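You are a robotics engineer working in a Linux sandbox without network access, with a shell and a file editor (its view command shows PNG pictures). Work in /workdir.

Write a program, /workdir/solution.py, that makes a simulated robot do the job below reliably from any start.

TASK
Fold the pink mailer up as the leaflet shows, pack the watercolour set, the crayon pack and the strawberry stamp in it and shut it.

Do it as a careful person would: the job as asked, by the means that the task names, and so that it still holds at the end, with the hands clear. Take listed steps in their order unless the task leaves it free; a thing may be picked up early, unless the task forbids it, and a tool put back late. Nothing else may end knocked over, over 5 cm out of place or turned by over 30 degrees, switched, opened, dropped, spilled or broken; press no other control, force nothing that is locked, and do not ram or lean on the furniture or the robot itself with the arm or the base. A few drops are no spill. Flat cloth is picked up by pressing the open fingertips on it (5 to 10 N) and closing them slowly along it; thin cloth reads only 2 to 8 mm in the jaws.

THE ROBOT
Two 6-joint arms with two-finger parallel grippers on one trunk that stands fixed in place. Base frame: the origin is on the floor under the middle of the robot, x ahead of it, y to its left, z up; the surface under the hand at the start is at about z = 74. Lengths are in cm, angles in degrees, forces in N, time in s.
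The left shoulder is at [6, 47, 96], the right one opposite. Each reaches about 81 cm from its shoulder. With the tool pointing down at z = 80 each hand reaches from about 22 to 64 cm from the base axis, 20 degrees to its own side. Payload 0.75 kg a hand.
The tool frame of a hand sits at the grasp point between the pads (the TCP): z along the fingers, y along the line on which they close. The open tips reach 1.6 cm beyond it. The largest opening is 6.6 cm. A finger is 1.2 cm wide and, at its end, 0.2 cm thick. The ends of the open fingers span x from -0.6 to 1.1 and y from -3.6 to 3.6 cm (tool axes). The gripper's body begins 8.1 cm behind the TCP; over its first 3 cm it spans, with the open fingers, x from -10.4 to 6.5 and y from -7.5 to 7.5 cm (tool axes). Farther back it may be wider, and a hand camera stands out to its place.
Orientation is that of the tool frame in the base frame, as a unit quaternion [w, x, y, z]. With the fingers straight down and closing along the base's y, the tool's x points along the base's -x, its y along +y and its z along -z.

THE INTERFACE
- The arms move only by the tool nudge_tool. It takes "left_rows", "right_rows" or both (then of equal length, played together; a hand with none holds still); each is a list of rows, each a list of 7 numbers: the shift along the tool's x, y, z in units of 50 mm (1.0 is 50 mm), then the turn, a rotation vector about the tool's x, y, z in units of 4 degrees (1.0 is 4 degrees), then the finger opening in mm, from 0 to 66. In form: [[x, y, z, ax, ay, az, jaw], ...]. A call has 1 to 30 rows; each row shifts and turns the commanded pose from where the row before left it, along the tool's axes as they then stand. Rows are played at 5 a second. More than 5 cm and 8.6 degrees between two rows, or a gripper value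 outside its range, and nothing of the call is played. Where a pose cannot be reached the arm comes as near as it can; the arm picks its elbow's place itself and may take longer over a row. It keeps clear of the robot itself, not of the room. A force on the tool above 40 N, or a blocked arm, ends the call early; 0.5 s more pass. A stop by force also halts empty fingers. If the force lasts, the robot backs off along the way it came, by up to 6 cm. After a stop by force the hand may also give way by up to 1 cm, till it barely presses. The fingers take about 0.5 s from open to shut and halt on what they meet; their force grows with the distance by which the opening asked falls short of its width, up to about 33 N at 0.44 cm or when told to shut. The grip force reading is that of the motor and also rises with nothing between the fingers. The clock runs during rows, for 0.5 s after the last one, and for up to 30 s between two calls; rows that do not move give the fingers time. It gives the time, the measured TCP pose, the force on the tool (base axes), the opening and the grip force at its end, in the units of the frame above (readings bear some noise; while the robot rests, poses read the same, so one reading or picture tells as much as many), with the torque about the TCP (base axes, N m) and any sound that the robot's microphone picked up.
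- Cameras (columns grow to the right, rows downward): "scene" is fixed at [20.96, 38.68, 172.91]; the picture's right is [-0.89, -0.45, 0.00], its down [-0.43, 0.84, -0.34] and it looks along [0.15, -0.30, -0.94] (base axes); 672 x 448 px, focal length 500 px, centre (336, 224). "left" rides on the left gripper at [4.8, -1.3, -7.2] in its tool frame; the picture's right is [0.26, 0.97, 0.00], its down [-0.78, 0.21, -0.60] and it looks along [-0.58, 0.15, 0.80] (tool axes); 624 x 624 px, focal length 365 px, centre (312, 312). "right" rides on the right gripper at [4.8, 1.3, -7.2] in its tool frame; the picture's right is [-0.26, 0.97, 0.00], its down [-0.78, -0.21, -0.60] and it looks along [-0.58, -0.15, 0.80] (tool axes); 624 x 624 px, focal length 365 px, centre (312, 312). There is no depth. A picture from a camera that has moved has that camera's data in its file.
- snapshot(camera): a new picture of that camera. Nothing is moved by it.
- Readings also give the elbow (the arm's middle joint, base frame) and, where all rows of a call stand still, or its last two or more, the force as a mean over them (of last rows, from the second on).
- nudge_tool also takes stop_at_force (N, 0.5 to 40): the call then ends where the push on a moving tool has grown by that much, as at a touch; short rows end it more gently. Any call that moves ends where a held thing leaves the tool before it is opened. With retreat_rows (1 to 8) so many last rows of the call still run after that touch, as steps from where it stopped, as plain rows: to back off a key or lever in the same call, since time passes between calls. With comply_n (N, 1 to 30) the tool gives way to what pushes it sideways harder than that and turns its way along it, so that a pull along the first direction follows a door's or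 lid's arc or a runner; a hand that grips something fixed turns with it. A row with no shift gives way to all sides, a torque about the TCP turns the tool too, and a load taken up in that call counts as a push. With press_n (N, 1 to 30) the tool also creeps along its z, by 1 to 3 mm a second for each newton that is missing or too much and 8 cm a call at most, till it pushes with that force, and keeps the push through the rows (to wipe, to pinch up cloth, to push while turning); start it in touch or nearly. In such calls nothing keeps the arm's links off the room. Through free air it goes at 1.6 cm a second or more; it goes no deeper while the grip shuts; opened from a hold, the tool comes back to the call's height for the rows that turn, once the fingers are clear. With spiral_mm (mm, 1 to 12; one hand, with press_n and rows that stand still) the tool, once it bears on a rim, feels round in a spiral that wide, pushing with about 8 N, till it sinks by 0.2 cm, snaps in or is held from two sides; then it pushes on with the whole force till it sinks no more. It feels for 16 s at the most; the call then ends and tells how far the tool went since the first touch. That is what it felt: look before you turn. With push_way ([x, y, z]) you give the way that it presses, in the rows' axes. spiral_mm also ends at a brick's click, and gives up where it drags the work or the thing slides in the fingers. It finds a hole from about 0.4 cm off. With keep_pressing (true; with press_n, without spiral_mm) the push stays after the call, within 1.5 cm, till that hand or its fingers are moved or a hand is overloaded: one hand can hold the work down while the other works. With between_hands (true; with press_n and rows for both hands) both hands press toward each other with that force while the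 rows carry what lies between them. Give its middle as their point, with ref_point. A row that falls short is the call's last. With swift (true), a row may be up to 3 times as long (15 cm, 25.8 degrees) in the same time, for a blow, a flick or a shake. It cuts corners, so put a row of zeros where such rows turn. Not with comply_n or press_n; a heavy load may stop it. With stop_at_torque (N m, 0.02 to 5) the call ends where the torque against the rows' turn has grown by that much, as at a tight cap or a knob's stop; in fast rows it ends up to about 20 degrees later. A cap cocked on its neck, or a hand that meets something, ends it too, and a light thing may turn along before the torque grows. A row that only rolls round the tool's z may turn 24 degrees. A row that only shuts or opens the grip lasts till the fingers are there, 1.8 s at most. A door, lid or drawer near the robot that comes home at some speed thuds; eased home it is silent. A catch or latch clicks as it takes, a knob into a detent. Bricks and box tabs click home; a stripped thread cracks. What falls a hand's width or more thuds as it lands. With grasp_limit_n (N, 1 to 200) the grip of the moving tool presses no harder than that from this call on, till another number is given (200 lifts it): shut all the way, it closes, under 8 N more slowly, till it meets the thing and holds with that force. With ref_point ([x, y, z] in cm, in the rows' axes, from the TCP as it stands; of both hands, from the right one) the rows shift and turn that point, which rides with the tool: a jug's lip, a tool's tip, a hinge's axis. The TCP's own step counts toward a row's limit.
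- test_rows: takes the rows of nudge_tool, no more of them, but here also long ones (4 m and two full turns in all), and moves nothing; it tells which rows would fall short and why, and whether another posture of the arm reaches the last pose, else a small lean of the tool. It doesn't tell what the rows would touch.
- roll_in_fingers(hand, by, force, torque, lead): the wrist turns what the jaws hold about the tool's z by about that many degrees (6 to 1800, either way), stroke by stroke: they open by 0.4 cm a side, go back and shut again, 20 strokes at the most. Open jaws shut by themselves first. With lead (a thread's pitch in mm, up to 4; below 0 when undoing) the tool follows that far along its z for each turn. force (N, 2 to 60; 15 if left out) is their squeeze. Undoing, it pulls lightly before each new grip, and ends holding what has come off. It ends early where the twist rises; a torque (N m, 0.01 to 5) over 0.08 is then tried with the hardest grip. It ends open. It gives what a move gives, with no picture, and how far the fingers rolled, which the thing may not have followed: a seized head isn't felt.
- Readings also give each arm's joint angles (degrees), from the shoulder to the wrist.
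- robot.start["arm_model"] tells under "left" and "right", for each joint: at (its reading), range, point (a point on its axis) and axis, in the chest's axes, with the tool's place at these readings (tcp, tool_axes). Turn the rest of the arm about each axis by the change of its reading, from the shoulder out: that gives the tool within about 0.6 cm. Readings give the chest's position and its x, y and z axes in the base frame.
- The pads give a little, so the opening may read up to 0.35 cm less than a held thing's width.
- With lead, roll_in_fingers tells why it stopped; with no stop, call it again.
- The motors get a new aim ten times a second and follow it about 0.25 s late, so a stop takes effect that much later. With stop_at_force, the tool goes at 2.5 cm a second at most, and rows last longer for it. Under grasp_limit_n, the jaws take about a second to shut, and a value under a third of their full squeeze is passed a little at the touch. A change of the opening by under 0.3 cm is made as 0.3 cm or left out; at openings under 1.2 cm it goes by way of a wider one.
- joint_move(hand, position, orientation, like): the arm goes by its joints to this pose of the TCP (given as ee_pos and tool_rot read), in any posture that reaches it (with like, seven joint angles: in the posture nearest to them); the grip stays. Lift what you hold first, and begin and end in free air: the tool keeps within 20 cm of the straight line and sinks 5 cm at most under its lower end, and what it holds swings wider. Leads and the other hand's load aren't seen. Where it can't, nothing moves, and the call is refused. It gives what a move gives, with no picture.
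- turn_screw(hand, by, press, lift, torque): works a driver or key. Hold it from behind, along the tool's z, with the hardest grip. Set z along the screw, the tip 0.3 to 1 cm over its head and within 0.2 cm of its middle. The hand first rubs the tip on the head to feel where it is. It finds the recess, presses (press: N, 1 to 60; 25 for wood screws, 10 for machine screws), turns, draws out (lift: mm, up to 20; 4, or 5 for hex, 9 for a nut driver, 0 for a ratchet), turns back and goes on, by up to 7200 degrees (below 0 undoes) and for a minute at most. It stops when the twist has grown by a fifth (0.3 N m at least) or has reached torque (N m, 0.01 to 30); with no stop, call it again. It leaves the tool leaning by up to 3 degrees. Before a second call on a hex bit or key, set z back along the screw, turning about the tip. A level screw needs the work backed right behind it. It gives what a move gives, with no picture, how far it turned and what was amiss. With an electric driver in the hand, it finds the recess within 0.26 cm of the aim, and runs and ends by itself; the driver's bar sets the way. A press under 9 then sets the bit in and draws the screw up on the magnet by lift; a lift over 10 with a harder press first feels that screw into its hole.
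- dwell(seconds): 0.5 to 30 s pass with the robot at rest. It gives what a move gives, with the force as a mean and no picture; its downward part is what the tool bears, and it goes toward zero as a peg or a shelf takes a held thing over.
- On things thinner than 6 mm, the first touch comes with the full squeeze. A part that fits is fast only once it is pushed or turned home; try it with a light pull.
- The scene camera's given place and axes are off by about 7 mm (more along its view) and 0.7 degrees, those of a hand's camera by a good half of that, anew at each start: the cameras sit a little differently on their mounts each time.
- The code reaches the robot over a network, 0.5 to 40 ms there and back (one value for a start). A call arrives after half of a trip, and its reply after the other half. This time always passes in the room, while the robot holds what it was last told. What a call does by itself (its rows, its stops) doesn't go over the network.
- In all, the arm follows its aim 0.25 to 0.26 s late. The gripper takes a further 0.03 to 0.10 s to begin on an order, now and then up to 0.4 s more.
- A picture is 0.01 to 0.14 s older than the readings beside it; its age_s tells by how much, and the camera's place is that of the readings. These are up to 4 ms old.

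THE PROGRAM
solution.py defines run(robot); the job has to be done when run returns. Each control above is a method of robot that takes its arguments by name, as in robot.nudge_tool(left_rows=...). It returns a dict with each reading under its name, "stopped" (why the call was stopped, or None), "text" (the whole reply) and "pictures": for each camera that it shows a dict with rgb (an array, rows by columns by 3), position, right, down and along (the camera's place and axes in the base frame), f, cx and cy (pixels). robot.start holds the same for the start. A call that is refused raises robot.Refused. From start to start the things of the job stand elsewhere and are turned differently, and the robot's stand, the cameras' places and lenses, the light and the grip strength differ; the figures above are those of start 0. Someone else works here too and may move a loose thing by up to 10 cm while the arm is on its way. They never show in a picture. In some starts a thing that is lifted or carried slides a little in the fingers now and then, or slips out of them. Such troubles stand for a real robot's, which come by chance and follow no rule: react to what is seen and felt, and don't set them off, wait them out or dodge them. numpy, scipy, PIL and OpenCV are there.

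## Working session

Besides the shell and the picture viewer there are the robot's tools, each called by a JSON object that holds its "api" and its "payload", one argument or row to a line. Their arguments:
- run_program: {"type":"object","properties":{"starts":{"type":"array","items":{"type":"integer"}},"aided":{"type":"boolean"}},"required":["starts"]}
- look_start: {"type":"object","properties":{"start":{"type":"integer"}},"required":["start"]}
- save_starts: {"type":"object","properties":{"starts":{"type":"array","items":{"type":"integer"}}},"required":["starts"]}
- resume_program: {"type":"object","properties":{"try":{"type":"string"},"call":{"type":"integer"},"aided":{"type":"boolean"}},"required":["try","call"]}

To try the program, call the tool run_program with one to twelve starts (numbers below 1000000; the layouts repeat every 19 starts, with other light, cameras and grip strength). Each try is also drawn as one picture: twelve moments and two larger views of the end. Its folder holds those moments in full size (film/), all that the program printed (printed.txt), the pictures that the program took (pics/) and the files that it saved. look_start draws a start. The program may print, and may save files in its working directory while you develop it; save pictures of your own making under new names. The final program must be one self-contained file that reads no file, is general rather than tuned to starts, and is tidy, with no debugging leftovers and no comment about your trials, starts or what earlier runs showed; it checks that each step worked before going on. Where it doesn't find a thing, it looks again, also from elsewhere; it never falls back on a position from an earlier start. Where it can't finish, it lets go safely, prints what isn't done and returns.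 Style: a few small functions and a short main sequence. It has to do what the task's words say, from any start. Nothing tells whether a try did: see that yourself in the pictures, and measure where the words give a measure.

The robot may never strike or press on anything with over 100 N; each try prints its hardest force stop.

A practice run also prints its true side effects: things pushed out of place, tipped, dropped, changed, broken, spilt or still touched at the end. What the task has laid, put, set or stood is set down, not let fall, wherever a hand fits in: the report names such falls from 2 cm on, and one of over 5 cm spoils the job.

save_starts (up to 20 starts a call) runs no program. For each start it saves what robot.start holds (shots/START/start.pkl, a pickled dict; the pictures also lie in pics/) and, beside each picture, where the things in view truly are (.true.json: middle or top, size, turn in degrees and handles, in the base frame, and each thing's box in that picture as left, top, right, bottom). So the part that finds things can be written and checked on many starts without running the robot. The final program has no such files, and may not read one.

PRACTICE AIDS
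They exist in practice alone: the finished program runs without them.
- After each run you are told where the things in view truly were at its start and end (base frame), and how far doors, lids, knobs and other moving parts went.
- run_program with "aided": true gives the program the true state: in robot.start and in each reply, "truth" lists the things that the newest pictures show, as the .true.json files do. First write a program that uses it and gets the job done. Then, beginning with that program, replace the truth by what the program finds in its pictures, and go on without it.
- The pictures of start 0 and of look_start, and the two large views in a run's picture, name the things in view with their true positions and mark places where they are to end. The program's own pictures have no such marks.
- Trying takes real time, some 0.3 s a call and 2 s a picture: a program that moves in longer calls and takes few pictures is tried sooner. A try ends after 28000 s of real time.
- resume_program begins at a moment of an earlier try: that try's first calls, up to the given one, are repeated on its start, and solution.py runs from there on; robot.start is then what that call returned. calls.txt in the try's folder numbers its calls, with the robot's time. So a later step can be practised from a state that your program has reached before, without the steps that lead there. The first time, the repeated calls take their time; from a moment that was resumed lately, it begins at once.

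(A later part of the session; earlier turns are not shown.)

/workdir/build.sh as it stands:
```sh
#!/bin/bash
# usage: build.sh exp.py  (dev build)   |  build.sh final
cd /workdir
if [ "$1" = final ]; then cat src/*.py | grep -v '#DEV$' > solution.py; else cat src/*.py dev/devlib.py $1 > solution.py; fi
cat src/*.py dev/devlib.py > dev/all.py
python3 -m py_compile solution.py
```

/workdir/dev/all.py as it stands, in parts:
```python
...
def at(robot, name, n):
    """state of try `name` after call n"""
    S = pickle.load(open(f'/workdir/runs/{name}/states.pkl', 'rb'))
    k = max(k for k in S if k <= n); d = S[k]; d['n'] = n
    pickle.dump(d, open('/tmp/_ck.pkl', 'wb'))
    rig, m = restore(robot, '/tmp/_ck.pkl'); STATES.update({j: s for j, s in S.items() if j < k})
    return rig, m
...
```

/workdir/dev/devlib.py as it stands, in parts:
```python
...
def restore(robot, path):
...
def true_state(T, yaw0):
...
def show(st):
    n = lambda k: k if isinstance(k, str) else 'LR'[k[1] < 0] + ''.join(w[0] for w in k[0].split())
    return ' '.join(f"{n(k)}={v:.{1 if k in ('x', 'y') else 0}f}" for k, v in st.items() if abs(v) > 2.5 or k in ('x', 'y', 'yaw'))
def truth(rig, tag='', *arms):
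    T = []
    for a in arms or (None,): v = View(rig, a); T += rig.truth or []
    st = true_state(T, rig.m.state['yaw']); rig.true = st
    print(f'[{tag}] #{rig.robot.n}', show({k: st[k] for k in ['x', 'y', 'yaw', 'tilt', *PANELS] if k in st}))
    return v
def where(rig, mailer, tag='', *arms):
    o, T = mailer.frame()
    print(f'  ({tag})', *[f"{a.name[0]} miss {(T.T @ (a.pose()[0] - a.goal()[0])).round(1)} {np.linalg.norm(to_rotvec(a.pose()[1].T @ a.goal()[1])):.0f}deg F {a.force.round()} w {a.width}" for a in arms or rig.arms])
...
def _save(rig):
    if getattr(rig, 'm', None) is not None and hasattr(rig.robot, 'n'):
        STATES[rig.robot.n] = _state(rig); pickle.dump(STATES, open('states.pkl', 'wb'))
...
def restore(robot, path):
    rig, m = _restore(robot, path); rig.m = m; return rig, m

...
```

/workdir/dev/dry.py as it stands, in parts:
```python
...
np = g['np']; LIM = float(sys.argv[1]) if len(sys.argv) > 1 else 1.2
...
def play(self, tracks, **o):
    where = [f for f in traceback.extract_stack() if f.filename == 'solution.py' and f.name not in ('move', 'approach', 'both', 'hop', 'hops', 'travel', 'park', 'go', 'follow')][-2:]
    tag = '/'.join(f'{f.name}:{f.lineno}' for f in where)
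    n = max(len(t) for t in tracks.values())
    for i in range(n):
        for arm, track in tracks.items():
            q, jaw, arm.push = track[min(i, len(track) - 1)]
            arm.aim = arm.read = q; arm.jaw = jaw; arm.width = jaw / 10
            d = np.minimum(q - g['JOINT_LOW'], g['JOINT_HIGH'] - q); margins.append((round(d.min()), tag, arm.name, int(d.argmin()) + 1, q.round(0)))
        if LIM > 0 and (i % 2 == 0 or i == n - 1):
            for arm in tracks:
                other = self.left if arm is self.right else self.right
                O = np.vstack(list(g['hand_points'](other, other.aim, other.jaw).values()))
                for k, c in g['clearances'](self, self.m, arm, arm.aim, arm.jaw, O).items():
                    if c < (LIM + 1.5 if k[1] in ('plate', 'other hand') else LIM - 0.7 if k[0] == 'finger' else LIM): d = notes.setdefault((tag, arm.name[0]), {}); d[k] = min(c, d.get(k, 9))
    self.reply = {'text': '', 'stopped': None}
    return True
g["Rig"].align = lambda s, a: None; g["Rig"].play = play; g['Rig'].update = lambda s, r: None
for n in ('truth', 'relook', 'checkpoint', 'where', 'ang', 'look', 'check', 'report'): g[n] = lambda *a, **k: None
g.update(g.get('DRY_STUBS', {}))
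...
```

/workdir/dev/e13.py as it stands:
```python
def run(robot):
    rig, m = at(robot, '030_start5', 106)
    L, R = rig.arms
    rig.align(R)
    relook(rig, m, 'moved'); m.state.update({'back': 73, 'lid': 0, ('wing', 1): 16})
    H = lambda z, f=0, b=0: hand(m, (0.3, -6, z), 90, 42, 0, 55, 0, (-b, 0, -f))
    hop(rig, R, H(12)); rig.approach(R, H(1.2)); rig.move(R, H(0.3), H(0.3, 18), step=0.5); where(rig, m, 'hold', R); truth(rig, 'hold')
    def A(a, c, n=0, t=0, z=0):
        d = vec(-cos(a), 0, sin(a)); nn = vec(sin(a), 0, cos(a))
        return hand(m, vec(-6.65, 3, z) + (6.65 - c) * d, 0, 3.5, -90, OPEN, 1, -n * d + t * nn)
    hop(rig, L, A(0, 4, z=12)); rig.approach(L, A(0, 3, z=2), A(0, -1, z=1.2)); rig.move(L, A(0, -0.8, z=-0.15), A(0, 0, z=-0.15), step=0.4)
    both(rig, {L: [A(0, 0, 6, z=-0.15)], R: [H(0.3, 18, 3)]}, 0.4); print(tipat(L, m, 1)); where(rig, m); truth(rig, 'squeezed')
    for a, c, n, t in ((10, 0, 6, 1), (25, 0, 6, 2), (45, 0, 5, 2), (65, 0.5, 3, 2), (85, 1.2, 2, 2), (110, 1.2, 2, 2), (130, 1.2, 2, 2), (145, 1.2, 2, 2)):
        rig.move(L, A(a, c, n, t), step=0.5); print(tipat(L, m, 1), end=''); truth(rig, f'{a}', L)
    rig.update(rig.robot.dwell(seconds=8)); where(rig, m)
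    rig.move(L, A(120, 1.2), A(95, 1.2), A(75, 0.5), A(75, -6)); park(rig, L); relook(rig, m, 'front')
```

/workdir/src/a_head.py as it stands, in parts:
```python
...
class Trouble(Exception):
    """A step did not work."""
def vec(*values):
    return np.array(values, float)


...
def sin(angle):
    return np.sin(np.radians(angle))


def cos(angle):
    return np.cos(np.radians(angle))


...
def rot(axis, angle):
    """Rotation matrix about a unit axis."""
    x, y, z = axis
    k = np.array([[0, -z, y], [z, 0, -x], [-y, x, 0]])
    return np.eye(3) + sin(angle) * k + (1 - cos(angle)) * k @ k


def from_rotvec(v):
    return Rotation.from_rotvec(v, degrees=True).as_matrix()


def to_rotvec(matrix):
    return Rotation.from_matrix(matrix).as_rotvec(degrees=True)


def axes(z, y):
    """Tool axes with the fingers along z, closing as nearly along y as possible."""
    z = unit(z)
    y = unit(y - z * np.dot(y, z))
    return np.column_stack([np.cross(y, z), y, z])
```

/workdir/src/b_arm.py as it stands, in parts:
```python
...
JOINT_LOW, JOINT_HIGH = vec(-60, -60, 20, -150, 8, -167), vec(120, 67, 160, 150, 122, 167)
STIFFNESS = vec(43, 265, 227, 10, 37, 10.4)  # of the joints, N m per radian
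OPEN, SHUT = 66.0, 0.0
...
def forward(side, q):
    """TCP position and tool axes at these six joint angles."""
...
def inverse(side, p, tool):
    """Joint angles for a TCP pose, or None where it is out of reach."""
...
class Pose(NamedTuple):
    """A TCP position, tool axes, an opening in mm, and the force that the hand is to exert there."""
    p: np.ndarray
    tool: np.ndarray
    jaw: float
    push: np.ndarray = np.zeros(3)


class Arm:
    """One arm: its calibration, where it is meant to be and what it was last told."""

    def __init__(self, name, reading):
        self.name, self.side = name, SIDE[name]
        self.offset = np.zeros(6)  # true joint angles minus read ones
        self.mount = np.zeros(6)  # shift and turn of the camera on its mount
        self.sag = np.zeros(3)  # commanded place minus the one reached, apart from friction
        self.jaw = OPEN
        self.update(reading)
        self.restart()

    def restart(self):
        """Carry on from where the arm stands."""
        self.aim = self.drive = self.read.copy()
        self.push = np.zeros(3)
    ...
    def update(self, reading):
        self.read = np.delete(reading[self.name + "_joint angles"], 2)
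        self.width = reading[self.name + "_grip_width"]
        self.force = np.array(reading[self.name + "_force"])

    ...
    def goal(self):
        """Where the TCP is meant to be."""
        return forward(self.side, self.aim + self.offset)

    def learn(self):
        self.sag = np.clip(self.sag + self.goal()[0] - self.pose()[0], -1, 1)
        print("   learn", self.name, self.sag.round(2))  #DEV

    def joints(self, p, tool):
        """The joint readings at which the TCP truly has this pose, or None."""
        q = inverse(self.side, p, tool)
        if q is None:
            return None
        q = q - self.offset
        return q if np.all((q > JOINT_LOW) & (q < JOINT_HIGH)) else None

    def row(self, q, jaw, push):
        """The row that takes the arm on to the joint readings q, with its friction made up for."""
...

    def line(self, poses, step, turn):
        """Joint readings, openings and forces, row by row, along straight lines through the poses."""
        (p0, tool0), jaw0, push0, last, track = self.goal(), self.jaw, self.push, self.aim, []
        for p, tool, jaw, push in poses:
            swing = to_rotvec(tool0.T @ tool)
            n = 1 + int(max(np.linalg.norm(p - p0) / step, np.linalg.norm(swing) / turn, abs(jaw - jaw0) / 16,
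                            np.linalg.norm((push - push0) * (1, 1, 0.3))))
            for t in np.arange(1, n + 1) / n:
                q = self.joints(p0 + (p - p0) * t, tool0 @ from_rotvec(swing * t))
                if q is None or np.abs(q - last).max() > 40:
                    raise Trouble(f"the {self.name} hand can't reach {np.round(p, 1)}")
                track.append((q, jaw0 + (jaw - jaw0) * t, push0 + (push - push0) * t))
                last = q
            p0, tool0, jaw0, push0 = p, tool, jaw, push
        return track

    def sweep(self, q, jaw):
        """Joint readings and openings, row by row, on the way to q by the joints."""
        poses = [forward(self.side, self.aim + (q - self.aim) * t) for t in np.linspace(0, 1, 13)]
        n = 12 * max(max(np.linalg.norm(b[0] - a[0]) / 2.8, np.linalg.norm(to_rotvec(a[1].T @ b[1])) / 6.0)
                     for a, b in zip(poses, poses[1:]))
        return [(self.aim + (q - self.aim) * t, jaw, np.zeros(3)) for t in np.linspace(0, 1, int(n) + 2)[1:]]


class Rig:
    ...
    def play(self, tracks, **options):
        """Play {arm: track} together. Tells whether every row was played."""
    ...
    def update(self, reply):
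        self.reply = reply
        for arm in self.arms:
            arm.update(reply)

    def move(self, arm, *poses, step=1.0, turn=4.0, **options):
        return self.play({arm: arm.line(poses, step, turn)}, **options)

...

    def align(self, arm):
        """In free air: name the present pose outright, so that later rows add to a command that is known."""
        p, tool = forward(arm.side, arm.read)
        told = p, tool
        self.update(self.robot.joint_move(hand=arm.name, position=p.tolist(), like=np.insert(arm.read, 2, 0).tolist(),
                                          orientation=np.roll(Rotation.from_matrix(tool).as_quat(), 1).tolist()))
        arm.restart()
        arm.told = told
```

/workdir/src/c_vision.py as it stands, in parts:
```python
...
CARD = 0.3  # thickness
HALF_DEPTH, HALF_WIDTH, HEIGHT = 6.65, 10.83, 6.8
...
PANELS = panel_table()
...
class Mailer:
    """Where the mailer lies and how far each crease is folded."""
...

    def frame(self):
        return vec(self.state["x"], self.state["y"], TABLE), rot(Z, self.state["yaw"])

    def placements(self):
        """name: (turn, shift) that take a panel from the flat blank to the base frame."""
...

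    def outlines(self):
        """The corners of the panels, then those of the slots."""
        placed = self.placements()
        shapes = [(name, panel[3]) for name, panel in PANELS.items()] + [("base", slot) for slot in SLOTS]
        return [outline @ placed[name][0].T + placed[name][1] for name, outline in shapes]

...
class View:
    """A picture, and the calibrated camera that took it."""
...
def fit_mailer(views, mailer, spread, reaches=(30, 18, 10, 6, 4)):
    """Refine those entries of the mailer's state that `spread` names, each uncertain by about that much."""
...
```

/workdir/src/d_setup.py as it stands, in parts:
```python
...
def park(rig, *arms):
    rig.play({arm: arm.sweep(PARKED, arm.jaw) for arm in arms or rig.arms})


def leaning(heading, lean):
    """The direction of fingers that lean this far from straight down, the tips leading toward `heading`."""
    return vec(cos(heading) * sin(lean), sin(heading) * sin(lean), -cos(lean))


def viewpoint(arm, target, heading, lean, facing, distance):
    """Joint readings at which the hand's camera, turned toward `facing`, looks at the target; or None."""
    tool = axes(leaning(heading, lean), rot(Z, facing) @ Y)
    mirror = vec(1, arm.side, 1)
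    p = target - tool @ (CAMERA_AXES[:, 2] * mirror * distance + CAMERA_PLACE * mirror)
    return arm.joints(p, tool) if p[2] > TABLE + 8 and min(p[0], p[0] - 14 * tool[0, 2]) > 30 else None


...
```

View /workdir/runs/034_start5/film.png

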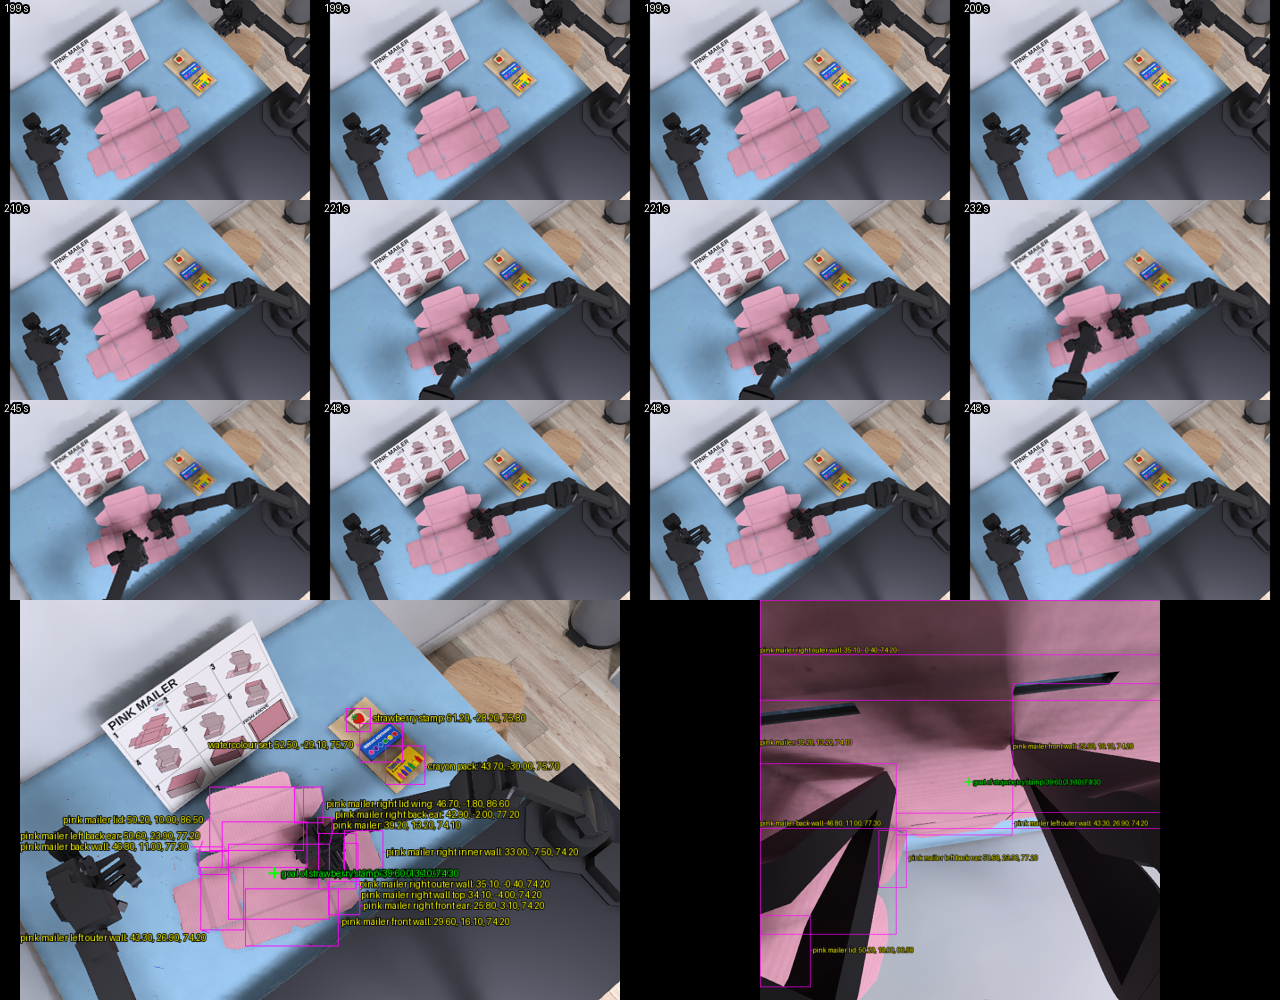

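```bash
cd /workdir; python3 - <<'E'
s=open('src/b_arm.py').read()
a=s.index('    def line(self, poses'); b=s.index('    def sweep(self')
s=s[:a]+'''    def reach(self, p, tool):
        q = self.joints(p, tool)
        if q is None:
            raise Trouble(f"the {self.name} hand can't reach {np.round(p, 1)}")
        return q

'''+s[b:]
s=s.replace('''        """Where the TCP is meant to be."""
        return forward(self.side, self.aim + self.offset)
''','''        """Where the TCP is meant to be."""
        return Pose(*forward(self.side, self.aim + self.offset), self.jaw, self.push)
''')
s=s.replace('''    push: np.ndarray = np.zeros(3)

''','''    push: np.ndarray = np.zeros(3)

    def shifted(self, way):
        return self._replace(p=self.p + way, push=np.zeros(3))

    def backed(self, distance):
        return self.shifted(-distance * self.tool[:, 2])

    def toward(self, other, share):
        p, jaw, push = (self[i] + (other[i] - self[i]) * share for i in (0, 2, 3))
        return Pose(p, self.tool @ from_rotvec(to_rotvec(self.tool.T @ other.tool) * share), jaw, push)

    def rows_to(self, other, step):
        return 1 + int(max(np.linalg.norm(other.p - self.p) / step, abs(other.jaw - self.jaw) / 16,
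                           np.linalg.norm(to_rotvec(self.tool.T @ other.tool)) / 4,
                           np.linalg.norm((other.push - self.push) * (1, 1, 0.3))))

''')
a=s.index('    def move(self, arm'); b=s.index('    def align(self')
s=s[:a]+'''    def move(self, paths, step=1.0, **options):
        """Take each arm of {arm: poses} along straight lines through its poses, all in step."""
        tracks, last = {arm: [] for arm in paths}, {arm: arm.goal() for arm in paths}
        for stage in zip(*paths.values()):
            n = max(last[arm].rows_to(pose, step) for arm, pose in zip(paths, stage))
            for arm, pose in zip(paths, stage):
                between = [last[arm].toward(pose, share) for share in np.arange(1, n + 1) / n]
                tracks[arm] += [(arm.reach(p, tool), jaw, push) for p, tool, jaw, push in between]
                last[arm] = pose
        for arm, track in tracks.items():
            if np.abs(np.diff([arm.aim] + [row[0] for row in track], axis=0)).max() > 40:
                raise Trouble(f"the {arm.name} wrist would have to flip")
        return self.play(tracks, **options)

    def approach(self, paths, step=1.5):
        """Go by the joints to the first pose and on through the others, in free air; learn where the hands rest."""
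        for arm in paths:
            arm.sag = np.zeros(3)
        self.play({arm: arm.sweep(arm.reach(*poses[0][:2]), poses[0].jaw) for arm, poses in paths.items()})
        self.move({arm: poses[1:] for arm, poses in paths.items()}, step)
        for arm in paths:
            arm.learn()

    def wait(self, seconds):
        self.update(self.robot.dwell(seconds=seconds))

'''+s[b:]
s=s.replace('''        print("   learn", self.name, self.sag.round(2))  #DEV
''','')
open('src/b_arm.py','w').write(s)

s=open('src/c_vision.py').read()
s=s.replace('''    def frame(self):
''','''    def but(self, changes):
        """The same mailer with some entries of its state changed."""
        other = Mailer(0, 0, 0)
        other.state = {**self.state, **changes}
        return other

    def frame(self):
''')
s=s.replace('''    def outlines(self):
''','''    def touch(self, point, heading, lean, roll=0, jaw=SHUT, finger=0, push=(0, 0, 0)):
        """The pose with the lowest corner of a fingertip (1 or -1; 0: between them) at a point of the mailer's frame.

        The fingers lean with their tips leading toward `heading`. At roll 0 they close along a level line and the
        camera is below them; at roll 90 it is on their left.
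        """
        origin, turn = self.frame()
        tool = turn @ axes(leaning(heading, lean), rot(Z, heading) @ Y) @ rot(Z, roll)
        tip = tool @ vec(0.25, finger * jaw / 20, 1.6) - Z * (np.abs(tool[2, :2]) @ (0.6, 0.2))
        return Pose(origin + turn @ point - tip, tool, jaw, turn @ push)

    def pinch(self, name, point, z, y, jaw=SHUT):
        """The pose with the TCP at a point (u, v) of a panel; point and tool axes are given as in the flat blank."""
        turn, shift = self.placements()[name]
        return Pose(shift + turn @ vec(*point, CARD / 2), turn @ axes(z, y), jaw)

    def outlines(self):
''')
open('src/c_vision.py','w').write(s)

s=open('src/d_setup.py').read()
a=s.index('def leaning('); b=s.index('def viewpoint(')
lean=s[a:b]; s=s[:a]+s[b:]
open('src/d_setup.py','w').write(s)
s=open('src/a_head.py').read()
s=s.rstrip('\n')+'\n\n\n'+lean.rstrip('\n')+'\n'
open('src/a_head.py','w').write(s)

s=open('dev/devlib.py').read()
import re
def cut(s,name):
    a=s.index('def '+name+'('); m=re.search(r'\n(?=[A-Za-z_])',s[a:]); return s[:a]+s[a+m.end():]
for n in ('tip','hop','resume','ang','hand','both','hops','drag','posed','onpanel'): s=cut(s,n)
open('dev/devlib.py','w').write(s)
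E
cat > src/e_fold.py <<'E'


# ---------------------------------------------------------------- folding

PLACE = ("x", "y", "yaw")


def look(rig, mailer, *creases):
    """Update the mailer's place, and the angles of these creases, from a scene picture."""
    view = View(rig)
    errors = fit_mailer([view], mailer, {"x": 1.5, "y": 1.5, "yaw": 4, **dict.fromkeys(creases, 15)}, (20, 12, 8, 4))
    report(rig, mailer, view, errors, creases)  #DEV


def drag(rig, mailer, goal, spot):
    """Slide the mailer to (x, y, yaw) with a fingertip on either side of it, at (u, +-v)."""
    for _ in range(4):
        start = vec(*(mailer.state[name] for name in PLACE))
        if np.all(np.abs(goal - start) < (1.2, 1.2, 3)):
            return

        def press(arm, share, height, force=0):
            moved = mailer.but(dict(zip(PLACE, start + (goal - start) * share)))
            return moved.touch((spot[0], spot[1] * arm.side, height), -72 * arm.side - moved.state["yaw"], 30,
                               push=(0, 0, -force))

        rig.approach({arm: [press(arm, 0, 8), press(arm, 0, 1.5)] for arm in rig.arms})
        rig.move({arm: [press(arm, 0, CARD), press(arm, 0, CARD, 5)] for arm in rig.arms}, 0.5)
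        rig.move({arm: [press(arm, share, CARD, 5) for share in np.linspace(0, 1, 7)] for arm in rig.arms})
        for _ in range(2):
            behind = {arm: (arm.goal().p - arm.pose()[0]) * (1, 1, 0) for arm in rig.arms}
            for arm in rig.arms:
                arm.sag = arm.sag + behind[arm]
            rig.move({arm: [press(arm, 1, CARD, 5)] * 2 for arm in rig.arms})
        where(rig, mailer, "dragged")  #DEV
        for arm in rig.arms:
            arm.sag = np.zeros(3)
        rig.move({arm: [press(arm, 1, CARD), press(arm, 1, 8)] for arm in rig.arms})
        mailer.state.update(zip(PLACE, goal))
        park(rig)
        look(rig, mailer)
    raise Trouble("the mailer doesn't slide into place")


def lift_wing(rig, mailer):
    """Squeeze the lid between the edges of its wings and lever the left one up."""
    def brace(out, height, force=0):
        return mailer.touch((21, -15.53 - out, height), 75, 42, 90, OPEN, -1, (0, force, -force / 2))

    def lever(angle, radius, height=0, force=0):
        way = vec(0, cos(angle), sin(angle))
        return mailer.touch(vec(21, 9.7, height) + radius * way, -90, 10, -90, OPEN, 1,
                            -force * way + force / 4 * np.cross(X, way) * (angle > 0))

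    left, right = rig.arms
    rig.approach({left: [lever(0, 7.3, 7), lever(0, 6.8, 1.2)], right: [brace(1.5, 7), brace(1.2, 1.2)]})
    rig.move({left: [lever(0, 6.7, -0.15), lever(0, 5.8, -0.15), lever(0, 5.8, -0.15, 7)],
              right: [brace(1, -0.15), brace(0, -0.15), brace(0, -0.15, 7)]}, 0.4)
    truth(rig, "squeezed"); where(rig, mailer)  #DEV
    arc = ((10, 5.8, 7), (25, 5.8, 7), (45, 5.7, 5), (65, 5.2, 2), (80, 4.5, 1))
    rig.move({left: [lever(angle, radius, 0, force) for angle, radius, force in arc],
              right: [brace(0, -0.15, force) for _, _, force in arc]}, 0.5)
    truth(rig, "lifted", left); where(rig, mailer)  #DEV
    rig.move({left: [lever(50, 5.5), lever(40, 8), lever(40, 8, 8)], right: [brace(1, 0.2), brace(1.5, 1), brace(1.5, 8)]})
    park(rig)
    mailer.state["wing", 1] = 42
    look(rig, mailer, ("wing", 1))


def hold(rig, arm, mailer, spot, force=15):
    """Press the mailer on the table at (u, v) with open fingers."""
    def press(height, load=0):
        return mailer.touch((*spot, height), -90 * arm.side, 42, 0, 40, 0, (0, 0, -load))

    rig.approach({arm: [press(9), press(1.3)]})
    rig.move({arm: [press(CARD), press(CARD, force)]}, 0.5)


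def let_go(rig, arm):
    rig.move({arm: [arm.goal().shifted(0), arm.goal().shifted(3 * Z), arm.goal().backed(6).shifted(6 * Z)]})
    park(rig, arm)


def swing_back_wall(rig, mailer, angle):
    """Take the left wing and swing the lid with the back wall up to this angle."""
    start, wing = mailer.state["back"], mailer.state["wing", 1]

    def grip(back, jaw=SHUT, lead=0):
        swung = mailer.but({"back": back, ("wing", 1): np.interp(back, (start, start + 55), (wing, 0))})
        pose = swung.pinch(("wing", 1), (21, 14), -Y, Z, jaw)
        return pose._replace(tool=rot(mailer.frame()[1][:, 1], lead) @ pose.tool)

    left, right = rig.arms
    hold(rig, right, mailer, (-1, -18))
    rig.approach({left: [grip(start, 40).backed(10), grip(start, 40).backed(4)]})
    rig.move({left: [grip(start, 40), *[grip(start)] * 3]})
    truth(rig, "pinched"); where(rig, mailer)  #DEV
    rig.move({left: [grip(back, SHUT, -8) for back in np.linspace(start, angle, 20)[1:]]}, 0.8)
    truth(rig, "swung"); where(rig, mailer)  #DEV
    rig.wait(6)
    rest = 0.55 * angle
    rig.move({left: [grip(back) for back in np.linspace(angle, rest, 8)]})
    rig.move({left: [grip(rest, 45), grip(rest, 45).backed(8)]})
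    park(rig, left)
    let_go(rig, right)
    mailer.state.update({"back": rest, ("wing", 1): 15})
    look(rig, mailer, "back", ("wing", 1))


def fold_front_wall(rig, mailer, v=-3.5):
    """Lever the front wall up by its edge, against a hold in line with it; then take it and bend it well over."""
    def press(height, force=0, against=0):
        return mailer.touch((2.5, v - 1.5, height), 88, 45, 0, 30, 0, (-against, 0, -force))

    def lever(angle, radius, height=0, force=0):
        way = vec(-cos(angle), 0, sin(angle))
        return mailer.touch(vec(-HALF_DEPTH, v, height) + radius * way, 0, 8, -90, OPEN, 1,
                            -force * way + force / 4 * np.cross(Y, way) * (angle > 0))

    def grip(angle, jaw=SHUT):
        return mailer.but({"front": angle}).pinch("front", (-11, v), X, -Z, jaw)

    left, right = rig.arms
    rig.approach({right: [press(10), press(1.3)], left: [lever(0, 4, 12), lever(0, 4, 3)]})
    rig.move({right: [press(CARD), press(CARD, 18)]}, 0.5)
    rig.move({left: [lever(0, 7.6, 1.2)]})
    rig.move({left: [lever(0, 7.5, -0.15), lever(0, 6.65, -0.15)]}, 0.4)
    rig.move({left: [lever(0, 6.65, -0.15, 7)], right: [press(CARD, 18, 4)]})
    truth(rig, "squeezed"); where(rig, mailer)  #DEV
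    arc = ((10, 6.65, 7), (25, 6.65, 7), (45, 6.5, 5), (65, 5.9, 2), (85, 5, 1))
    for angle, radius, force in arc:
        rig.move({left: [lever(angle, radius, 0, force)], right: [press(CARD, 18, force / 2)]}, 0.5)
        truth(rig, "lifted", left); where(rig, mailer)  #DEV
E
cat >> dev/devlib.py <<'E'
def report(rig, m, view, errors, creases):
    st = true_state(rig.truth or [], m.state['yaw']); rig.true = st
    print(f'[look] #{rig.robot.n}', show({k: m.state[k] for k in ('x', 'y', 'yaw', *creases)}), f'n={len(errors)} e={np.median(np.abs(errors)):.2f} | true', show({k: st[k] for k in ['x', 'y', 'yaw', 'tilt', *PANELS] if k in st}))
    _save(rig)
E
cat > dev/e14.py <<'E'
def run(robot):
    rig, m = restore(robot, '/workdir/runs/017_start5/ck_ready.pkl')
    drag(rig, m, vec(28.5, 12.5, 0), (10, 13.5))
    lift_wing(rig, m)
    swing_back_wall(rig, m, 80)
    drag(rig, m, vec(41, 12.5, 0), (2.5, 16))
    fold_front_wall(rig, m)
E
sed -i "s/('truth', 'relook', 'checkpoint', 'where', 'ang', 'look', 'check', 'report')/('truth', 'relook', 'checkpoint', 'where', 'look', 'check', 'report')/; s/('move', 'approach', 'both', 'hop', 'hops', 'travel', 'park', 'go', 'follow')\]\[-2:\]/('move', 'approach', 'park', 'run')][-2:]/" dev/dry.py
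./build.sh dev/e14.py; python3 dev/dry.py
```

```text
dry ok; least margin (1, 'drag:657', 'right', 5, array([ 56.,  34., 109.,  47.,   9., -55.]))
swing_back_wall:723/hold:704 r rail-plate 0.5
swing_back_wall:723/hold:705 r rail-plate 0.5
swing_back_wall:725 l finger-wing L 0.3
swing_back_wall:727 l finger-wing L 0.4
swing_back_wall:734/let_go:709 r rail-plate 0.5
drag:656 r rail-plate 1.9
drag:656 l rail-plate 1.9
drag:657 l rail-plate 1.9
drag:657 r rail-plate 1.9
drag:658 l rail-plate 1.9; finger-back ear L 0.4; dummy-wing L 0.1
drag:658 r rail-plate 1.9; finger-back ear R 0.4; dummy-wing R 1.2
drag:663 l dummy-wing L 0.1
drag:663 r dummy-wing R 1.2
drag:667 l dummy-wing L 0.1
drag:667 r dummy-wing R 1.2
fold_front_wall:753 l cam-other hand 1.9; rail-other hand 2.4
fold_front_wall:753 r rail-other hand 2.2; dummy-other hand 2.4
fold_front_wall:754 r rail-other hand 2.5; dummy-other hand 2.0
fold_front_wall:755 l rail-other hand 2.7; cam-other hand 2.4; rail-plate 1.3
fold_front_wall:756 l rail-plate 1.3
fold_front_wall:757 l rail-plate 2.3
fold_front_wall:761 l rail-plate 2.3; rail-other hand 0.8; finger-other hand 0.8; cam-other hand 2.0
fold_front_wall:761 r dummy-other hand 0.8
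```

```bash
cd /workdir; sed -i 's/(2.5, v - 1.5, height), 88, 45/(3.5, v - 2.5, height), 88, 48/; s/hold(rig, right, mailer, (-1, -18))/hold(rig, right, mailer, (1, -18))/; s/-72 \* arm.side - moved.state\["yaw"\], 30,/-72 * arm.side - moved.state["yaw"], 22,/' src/e_fold.py; ./build.sh dev/e14.py; python3 dev/dry.py | grep -v '^drag:6\(58\|63\|67\)'
```

```text
dry ok; least margin (8, 'fold_front_wall:754', 'right', 2, array([ 44.,  59.,  66.,  68.,  33., -91.]))
swing_back_wall:723/hold:704 r rail-plate 2.5
swing_back_wall:723/hold:705 r rail-plate 2.5
swing_back_wall:725 l finger-wing L 0.3
swing_back_wall:727 l finger-wing L 0.4
swing_back_wall:734/let_go:709 r rail-plate 2.5
drag:656 l rail-plate 2.3
drag:656 r rail-plate 2.3
drag:657 l rail-plate 2.3
drag:657 r rail-plate 2.3
fold_front_wall:755 l rail-plate 1.3
fold_front_wall:756 l rail-plate 1.3
fold_front_wall:757 l rail-plate 2.3
fold_front_wall:761 l rail-plate 2.3; rail-other hand 1.9; finger-other hand 1.8
fold_front_wall:761 r dummy-other hand 1.8
```

{"api": "resume_program", "payload": {
  "try": "017_start5",
  "call": 36,
  "aided": true
}}

```text
start 5: the program ran to its end; ended at 219 s after 62 calls; force stops 1, the hardest at 40 N; side effects: prize is still touched; picture: runs/035_start5/film.png
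truly, at the start (base frame, cm): pink mailer middle [31.0, 2.2, 74.1], turned -102.0 degrees; watercolour set middle [52.5, -29.1, 75.7], turned -86.0 degrees; pink mailer inside top [31.4, 2.2, 74.3], turned -102.0 degrees; crayon pack middle [43.7, -30.0, 75.7], turned -81.0 degrees; strawberry stamp middle [61.2, -28.2, 75.8], turned -79.0 degrees; pink mailer back wall middle [40.9, 0.1, 74.1], turned to -0.0 degrees (shut 90.0, open 0.0); pink mailer left outer wall middle [34.1, 16.2, 74.1], turned to 0.0 degrees (shut 90.0, open 0.0); pink mailer left back ear middle [43.6, 13.3, 74.1], turned to 0.0 degrees (shut 90.0, open 0.0); pink mailer front wall middle [21.2, 4.4, 74.1], turned to 0.0 degrees (shut 90.0, open 0.0); pink mailer left wall top middle [34.8, 19.8, 74.1], turned to 0.0 degrees (shut 90.0, open 0.0); pink mailer lid middle [50.5, -2.0, 74.1], turned to 0.0 degrees (shut 90.0, open 0.0); pink mailer right outer wall middle [28.0, -11.7, 74.1], turned to 0.0 degrees (shut 90.0, open 0.0); pink mailer right back ear middle [37.9, -13.1, 74.1], turned to 0.0 degrees (shut 90.0, open 0.0); pink mailer left front ear middle [24.2, 17.5, 74.1], turned to -0.0 degrees (shut 90.0, open 0.0); pink mailer left lid wing middle [53.2, 10.0, 74.1], turned to 0.0 degrees (shut 90.0, open 0.0); pink mailer left inner wall middle [35.6, 23.4, 74.1], turned to 0.0 degrees (shut 90.0, open 0.0)
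truly, at the end (base frame, cm): pink mailer middle [41.3, 13.3, 74.1], turned -94.0 degrees; watercolour set middle [52.5, -29.1, 75.7], turned -86.0 degrees; pink mailer inside top [41.7, 13.3, 74.3], turned -94.0 degrees; crayon pack middle [43.7, -30.0, 75.7], turned -81.0 degrees; strawberry stamp middle [61.2, -28.2, 75.8], turned -79.0 degrees; pink mailer right outer wall middle [40.3, -0.9, 74.2], turned to 0.3 degrees (shut 90.0, open 0.0); pink mailer right back ear middle [49.9, -0.8, 75.7], turned to 0.0 degrees (shut 90.0, open 0.0); pink mailer back wall middle [50.9, 12.7, 75.8], turned to 29.1 degrees (shut 90.0, open 0.0); pink mailer front wall middle [31.3, 14.0, 74.2], turned to 0.2 degrees (shut 90.0, open 0.0); pink mailer right wall top middle [40.1, -4.6, 74.2], turned to 0.0 degrees (shut 90.0, open 0.0); pink mailer right front ear middle [30.5, 0.5, 74.2], turned to 0.7 degrees (shut 90.0, open 0.0); pink mailer right inner wall middle [39.8, -8.3, 74.2], turned to 0.3 degrees (shut 90.0, open 0.0); pink mailer right lid wing middle [58.6, -0.1, 80.9], turned to 0.1 degrees (shut 90.0, open 0.0); pink mailer lid middle [59.4, 12.1, 80.9], turned to 2.5 degrees (shut 90.0, open 0.0); pink mailer left front ear middle [32.3, 27.4, 74.2], turned to 0.3 degrees (shut 90.0, open 0.0); pink mailer left outer wall middle [42.2, 27.5, 74.2], turned to 0.2 degrees (shut 90.0, open 0.0)
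truly, parts that move: pink mailer back wall turns from 90 (shut) to 0 (open) degrees: -0 at the start, -0 to 49 on the way, 29.1 at the end; pink mailer left outer wall turns from 90 (shut) to 0 (open) degrees: 0 at the start, 0 to 0.5 on the way, 0.2 at the end; pink mailer left back ear turns from 90 (shut) to 0 (open) degrees: 0 at the start, 0 to 0.1 on the way, 0.1 at the end; pink mailer front wall turns from 90 (shut) to 0 (open) degrees: 0 at the start, 0 to 0.2 on the way, 0.2 at the end; pink mailer left wall top turns from 90 (shut) to 0 (open) degrees: 0 at the start, 0 to 0.4 on the way, 0.4 at the end; pink mailer lid turns from 90 (shut) to 0 (open) degrees: 0 at the start, 0 to 15.5 on the way, 2.5 at the end; pink mailer right outer wall turns from 90 (shut) to 0 (open) degrees: 0 at the start, 0 to 0.7 on the way, 0.3 at the end; pink mailer right back ear turns from 90 (shut) to 0 (open) degrees: 0 at the start, -0.1 to 0 on the way, 0 at the end
  (dragged) l miss [-0.1 -0.1 -0.1] 1deg F [11. -1. -3.] w 0.0 r miss [ 0.3  0.  -0.2] 1deg F [16.  8.  7.] w 0.0
[look] #45 x=29.3 y=11.8 yaw=-2 n=256 e=0.05 | true x=29.6 y=12.2 yaw=-1
[squeezed] #49 x=29.7 y=12.2 yaw=-1
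  () l miss [ 0.4 -0.   0.2] 2deg F [-4. 32.  3.] w 6.6 r miss [ 0.2 -0.1  0.1] 2deg F [  3. -26.  13.] w 6.6
[lifted] #51 x=28.7 y=15.0 yaw=-2 Lw=49
  () l miss [-0.  -0.1 -0.1] 0deg F [-15.   8.   2.] w 6.57 r miss [-0.5  0.6 -0. ] 1deg F [ 0. -1. -2.] w 6.57
[look] #54 x=28.5 y=14.6 yaw=-2 Lw=49 n=232 e=0.04 | true x=28.7 y=15.0 yaw=-2 Lw=49
[pinched] #62 x=28.6 y=14.7 yaw=-2 Lw=49
  () l miss [ 0.5 -0.1  0.3] 1deg F [-9.  2.  3.] w 0.2 r miss [-0.  -0.2 -0.1] 2deg F [ 2.  8. 18.] w 3.89
[swung] #65 x=28.6 y=14.7 yaw=-2 back=70 lid=16
  () l miss [0.4 0.1 0.2] 1deg F [ 10.   1. -10.] w 0.23 r miss [-0.  -0.3 -0.1] 2deg F [ 2.  8. 18.] w 3.89
[look] #72 x=28.4 y=14.3 yaw=-2 back=36 Lw=19 n=157 e=0.06 | true x=28.5 y=14.7 yaw=-2 back=33 lid=4 Lw=20
  (dragged) l miss [ 0.   0.  -0.1] 1deg F [-12.   3.  10.] w 0.0 r miss [ 0.1  0.  -0.2] 1deg F [-15. -11.   8.] w 0.0
[look] #81 x=40.1 y=12.9 yaw=1 n=252 e=0.11 | true x=40.2 y=13.3 yaw=1 back=28 Lw=20
[squeezed] #88 x=40.9 y=13.1 yaw=0 back=29
  () l miss [ 0.4 -0.1  0.1] 3deg F [-26.  -0.   8.] w 6.6 r miss [ 0.2 -0.9 -0. ] 8deg F [19.  5. 22.] w 2.61
SHORT left stopped in row 3 (right hand): the force on the tool passed its limit at 40 N (the readings are from after the stop); the commanded pose is now the measured one []
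SHORT right stopped in row 3 (right hand): the force on the tool passed its limit at 40 N (the readings are from after the stop); the commanded pose is now the measured one []
[lifted] #90 x=41.9 y=13.1 yaw=-3 back=29
  () l miss [0. 0. 0.] 0deg F [-0.  2.  1.] w 6.6 r miss [0. 0. 0.] 0deg F [-4. -5.  0.] w 2.87
[lifted] #92 x=41.3 y=13.3 yaw=-4 back=29
  () l miss [4.2 1.  1.3] 5deg F [-0.  1. -6.] w 6.6 r miss [-0.4 -0.8 -0. ] 9deg F [ 8. -4. 20.] w 2.77
[lifted] #94 x=41.3 y=13.3 yaw=-4 back=29
  () l miss [2.6 0.5 1. ] 3deg F [-2.  1. -8.] w 6.6 r miss [-0.4 -0.8 -0.1] 9deg F [13.  3. 20.] w 2.94
[lifted] #96 x=41.3 y=13.3 yaw=-4 back=29
  () l miss [ 0.8 -0.1  0.7] 2deg F [-9. 11.  1.] w 6.6 r miss [-0.4 -0.8 -0.1] 8deg F [ 4.  2. 17.] w 3.0
[lifted] #98 x=41.3 y=13.3 yaw=-4 back=29
  () l miss [ 0.3 -0.5  0.8] 2deg F [-9. 12.  1.] w 6.6 r miss [-0.2 -0.9  0. ] 8deg F [-2. -4. 19.] w 3.07
```

```bash
cd /workdir; cat > /tmp/an.py <<'E'
exec(open('/workdir/dev/all.py').read())
D=pickle.load(open('/workdir/runs/033_start5/press.pkl','rb'))
def jac(side,q,back):
    f=lambda q:(lambda p,T:p-back*T[:,2])(*forward(side,q))
    return np.array([(f(q+np.eye(6)[i]*0.01)-f(q))/100/np.radians(0.01) for i in range(6)]).T
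for back in (20,14,10):
    A=[];B=[]
    for side,told,read,F,M,pos,d in D:
        if d[2]==-0.3 or d[2]==-0.7 or d[2]==-1.1: continue
        A.append(np.radians(read-told)); B.append(jac(side,read,back).T@F)
    A=np.array(A);B=np.array(B)
    print(back,[(np.polyfit(A[:,i],B[:,i],1).round(1),np.corrcoef(A[:,i],B[:,i])[0,1].round(2)) for i in range(3)])
for side,told,read,F,M,pos,d in D:
    if d[2] in(1,-0.3,-0.7,-1.1): print(d,(read-told).round(2),np.round(F),np.round(M,2),'tip',(jac(side,read,-1.6).T@F).round(2),'Jz',jac(side,read,-1.6)[2].round(2))
E
python3 /tmp/an.py
```

```text
20 [(array([134.4,  -0.2]), np.float64(0.87)), (array([134.7,  -0.3]), np.float64(0.89)), (array([164.2,  -1. ]), np.float64(0.92))]
14 [(array([128.5,  -0.2]), np.float64(0.79)), (array([99.9, -0.2]), np.float64(0.8)), (array([221.1,  -1.4]), np.float64(0.9))]
10 [(array([124.6,  -0.2]), np.float64(0.69)), (array([76.7, -0. ]), np.float64(0.69)), (array([259. ,  -1.7]), np.float64(0.89))]
(0, 0, 1) [ 0.07  0.4   0.53 -0.28 -0.14  0.02] [-8.  1.  5.] [ 0.    0.17 -0.12] tip [ 0.43 -0.71  1.88 -0.16  1.79  0.  ] Jz [ 0.   -0.47 -0.22  0.07  0.04  0.  ]
(0, 0, -0.3) [ 0.07 -0.29  0.56 -0.58  1.21  0.61] [-27.   3.  17.] [ 0.3  -0.18  0.06] tip [ 1.21 -1.92  6.82 -0.72  6.22  0.  ] Jz [ 0.   -0.47 -0.21  0.07  0.04  0.  ]
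(0, 0, -0.7) [-0.03 -0.79  0.8  -0.5   1.38  0.85] [-14.   5.  23.] [ 0.12  0.67 -0.19] tip [-1.28 -7.82  0.27 -0.04  3.52  0.  ] Jz [ 0.   -0.47 -0.22  0.07  0.04  0.  ]
(0, 0, 1) [ 0.    0.37  0.16 -0.86  0.48  0.87] [-4. -3.  6.] [0.05 0.29 0.24] tip [ 0.33 -1.72  0.66 -0.05  0.72  0.  ] Jz [ 0.   -0.48 -0.27  0.04  0.01  0.  ]
(0, 0, -0.3) [ 0.   -0.3   0.68 -1.06  0.84  1.19] [-14. -15.  22.] [-0.06  0.65  0.33] tip [-0.66 -6.2   2.84 -0.43  2.04  0.  ] Jz [ 0.   -0.48 -0.26  0.04  0.01  0.  ]
(0, 0, -0.7) [ 0.   -0.82  0.87 -1.67  0.91  1.9 ] [-19. -18.  23.] [-0.14  0.65  0.29] tip [-0.07 -5.46  5.05 -0.71  2.82  0.  ] Jz [ 0.   -0.48 -0.26  0.04  0.01  0.  ]
(0, 0, 1) [-0.15  0.16  0.22  0.42  0.11 -0.74] [2. 2. 5.] [-0.22  0.3  -0.07] tip [ 0.16 -3.25 -2.4  -0.08 -0.74  0.  ] Jz [ 0.   -0.53 -0.29 -0.02 -0.05  0.  ]
(0, 0, -0.3) [-0.05 -0.31  0.42  0.01  0.88 -0.13] [-10.  -8.  13.] [-0.29  0.42 -0.02] tip [-0.22 -4.17  1.35 -0.03  2.01  0.  ] Jz [ 0.   -0.53 -0.29 -0.02 -0.05  0.  ]
(0, 0, -0.7) [-0.05 -0.7   0.55  0.03  1.33 -0.29] [-13. -10.  20.] [-0.48  0.66 -0.05] tip [-0.14 -6.93  1.04 -0.05  2.54  0.  ] Jz [ 0.   -0.53 -0.29 -0.02 -0.05  0.  ]
(0, 0, -1.1) [-0.05 -1.2   0.62  0.15  1.76 -0.44] [-24. -19.  25.] [-0.3   0.51  0.02] tip [-0.19 -6.93  4.78  0.09  5.03  0.  ] Jz [ 0.   -0.53 -0.29 -0.02 -0.05  0.  ]
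```

```bash
cd /workdir; cat > /tmp/an.py <<'E'
exec(open('/workdir/dev/all.py').read())
D=pickle.load(open('/workdir/runs/033_start5/press.pkl','rb'))
def jac(side,q,back):
    f=lambda q:(lambda p,T:(p-back*T[:,2],T))(*forward(side,q))
    p,T=f(q); J=np.zeros((6,6))
    for i in range(6):
        p2,T2=f(q+np.eye(6)[i]*0.01); J[:3,i]=(p2-p)/100/np.radians(0.01); J[3:,i]=to_rotvec(T2@T.T)/0.01
    return J
free=[d for d in D if d[-1][2] not in(-0.3,-0.7,-1.1)]
for back in (22,20,17,14):
    A=np.array([np.radians(d[2]-d[1]) for d in free]); B=np.array([jac(d[0],d[2],back).T@np.r_[d[3],d[4]] for d in free])
    print(back,[(int(np.polyfit(A[:,i],B[:,i],1)[0]),float(np.corrcoef(A[:,i],B[:,i])[0,1].round(2))) for i in range(6)])
B=np.array([jac(d[0],d[2],20).T@np.r_[d[3],d[4]] for d in free])
for a,b in zip(np.degrees(A),B): print(a,b)
E
python3 /tmp/an.py; grep -n "moment\|force" /workdir/runs/033_start5/calls.txt | head -3
```

```text
22 [(122, 0.85), (150, 0.92), (127, 0.91), (1, 0.17), (36, 0.49), (0, 0.04)]
20 [(120, 0.86), (139, 0.91), (145, 0.91), (2, 0.25), (29, 0.61), (0, 0.04)]
17 [(117, 0.84), (121, 0.89), (174, 0.9), (3, 0.28), (19, 0.38), (0, 0.04)]
14 [(114, 0.79), (104, 0.86), (202, 0.89), (4, 0.25), (9, 0.1), (0, 0.04)]
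[ 0.07  0.4   0.53 -0.28 -0.14  0.02] [-0.14 -2.18  0.41 -0.07  0.19 -0.04]
[-0.08 -0.95  0.54  0.05  0.07 -0.08] [-0.45 -3.11  1.4   0.06  0.14  0.06]
[-0.1   1.37 -0.55 -0.57 -0.2   0.52] [-0.47  2.74 -1.48 -0.12  0.36 -0.03]
[ 0.28 -1.06  0.8   0.28 -0.45 -0.06] [ 0.74 -2.05  1.64  0.02 -0.34  0.03]
[-0.8  -0.79  0.06 -0.67  0.24 -0.02] [-2.69 -3.98  0.44 -0.23  0.33  0.01]
[ 0.27  1.27  0.28  0.15 -1.01  0.02] [ 0.13  3.21 -1.18  0.04 -0.3   0.05]
[ 0.17  1.19  0.17  0.22 -0.93 -0.6 ] [ 0.44  3.6  -1.02  0.07 -0.32 -0.03]
[ 0.22 -0.87  0.88 -0.04 -0.59 -0.23] [-0.3  -1.77  1.66  0.04 -0.34  0.02]
[ 0.24  1.41 -0.08 -0.12 -0.22 -0.13] [ 0.1   2.86 -1.47 -0.08  0.31 -0.01]
[ 0.11  1.26 -0.01 -0.38 -0.43 -0.2 ] [-0.47  3.45 -1.03 -0.1   0.32 -0.04]
[ 0.    0.37  0.16 -0.86  0.48  0.87] [ 0.2  -1.99  0.39 -0.06  0.37 -0.05]
[ 0.34 -1.    0.99  0.84 -0.09 -0.57] [ 0.52 -3.47  1.55 -0.11 -0.37 -0.07]
[-0.3   1.05 -0.46  0.21  0.29 -0.19] [-0.89  1.71 -2.24 -0.05  0.3  -0.06]
[-0.01 -1.13  0.89 -0.2  -0.19  0.18] [-0.91 -3.2   1.99  0.   -0.33  0.02]
[ 0.49  1.09 -0.45 -0.01  0.28  0.35] [ 0.73  2.49 -2.    0.07  0.17  0.04]
[-0.1   1.25  0.63 -0.46 -0.02  0.54] [-0.24  2.11  1.64  0.06 -0.21  0.04]
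[ 0.1   1.33 -0.35  0.1   0.07 -0.24] [-0.14  3.19 -1.27  0.04 -0.43  0.03]
[ 0.24 -0.94  1.21  0.67 -0.34 -0.69] [ 0.43 -1.97  2.26  0.02 -0.41  0.02]
[-0.16  1.43 -0.19  0.05  0.41 -0.31] [-0.46  3.44 -1.2  -0.06  0.42 -0.05]
[ 0.26  1.33 -0.24  0.9   0.22 -0.64] [ 0.4   2.91 -1.51 -0.06 -0.37 -0.04]
[-0.15  0.16  0.22  0.42  0.11 -0.74] [ 0.03 -2.13 -1.28  0.06  0.37  0.04]
[-0.49  0.34 -0.09 -0.05  0.01 -0.18] [-0.89  1.01 -3.06 -0.    0.43 -0.03]
[-0.18 -1.26  1.29 -0.13 -0.38  0.26] [-0.16 -1.39  2.25 -0.04 -0.38 -0.04]
[ 0.06  1.3  -0.23  0.55  0.67 -0.47] [-0.05  3.29 -1.52 -0.08  0.4  -0.05]
[-0.25  0.99  1.4   0.17 -0.59 -0.18] [-0.4   2.94  1.94  0.03 -0.39  0.01]
[-0.15  1.28  0.92 -0.26 -0.17  0.23] [-0.15  3.39  1.42 -0.04 -0.35 -0.05]
[ 0.1  -1.16  1.28  0.3  -0.29 -0.11] [ 0.36 -1.98  2.07 -0.06 -0.36 -0.  ]
[-0.16  1.36  0.1   0.12  0.14 -0.22] [-0.27  3.27 -1.6   0.04  0.14 -0.01]
[ 0.21  1.28 -0.16  0.09  0.53  0.03] [ 0.16  3.55 -1.4  -0.04  0.41 -0.03]
```

```bash
cd /workdir; sed -i 's/STIFFNESS = vec(43, 265, 227, 10, 37, 10.4)/STIFFNESS = vec(135, 135, 165, 40, 70, 40)/' src/b_arm.py
cat > dev/e15.py <<'E'
def run(robot):
    rig, m = at(robot, '035_start5', 72)
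    L, R = rig.arms
    data = []; t = Mailer(0, 0, 0)
    for a, (x, y), hd, lean, roll in ((L, (50, 38), -100, 45, 0), (L, (45, 36), 0, 10, -90), (R, (48, -12), 110, 45, 0), (R, (42, -16), 60, 20, 90)):
        P = lambda z, f=(0, 0, 0): t.touch((x, y, z), hd, lean, roll, SHUT, 0, f)
        rig.approach({a: [P(10), P(1.3)]})
        for f in ((0, 0, -6), (0, 0, -14), (5, 0, -14), (-5, 0, -14), (0, 0, -14), (0, 5, -14), (0, -5, -14), (0, 0, -14), (0, 0, -6)):
            ok = rig.move({a: [P(0, f)]}, 0.5); r = rig.reply
            if ok and r.get('time_s'): data.append((a.side, inverse(a.side, *a.told), a.read, r[a.name + '_force'], r[a.name + '_moment'], a.aim, f))
        let_go(rig, a)
        pickle.dump(data, open('press.pkl', 'wb'))
E
./build.sh dev/e15.py; python3 dev/dry.py
```

```text
dry ok; least margin (12, '', 'right', 2, array([  23.,   55.,   73.,   56.,   60., -116.]))
 l cam-wing L 0.9
let_go:709 l cam-wing L 0.9
```

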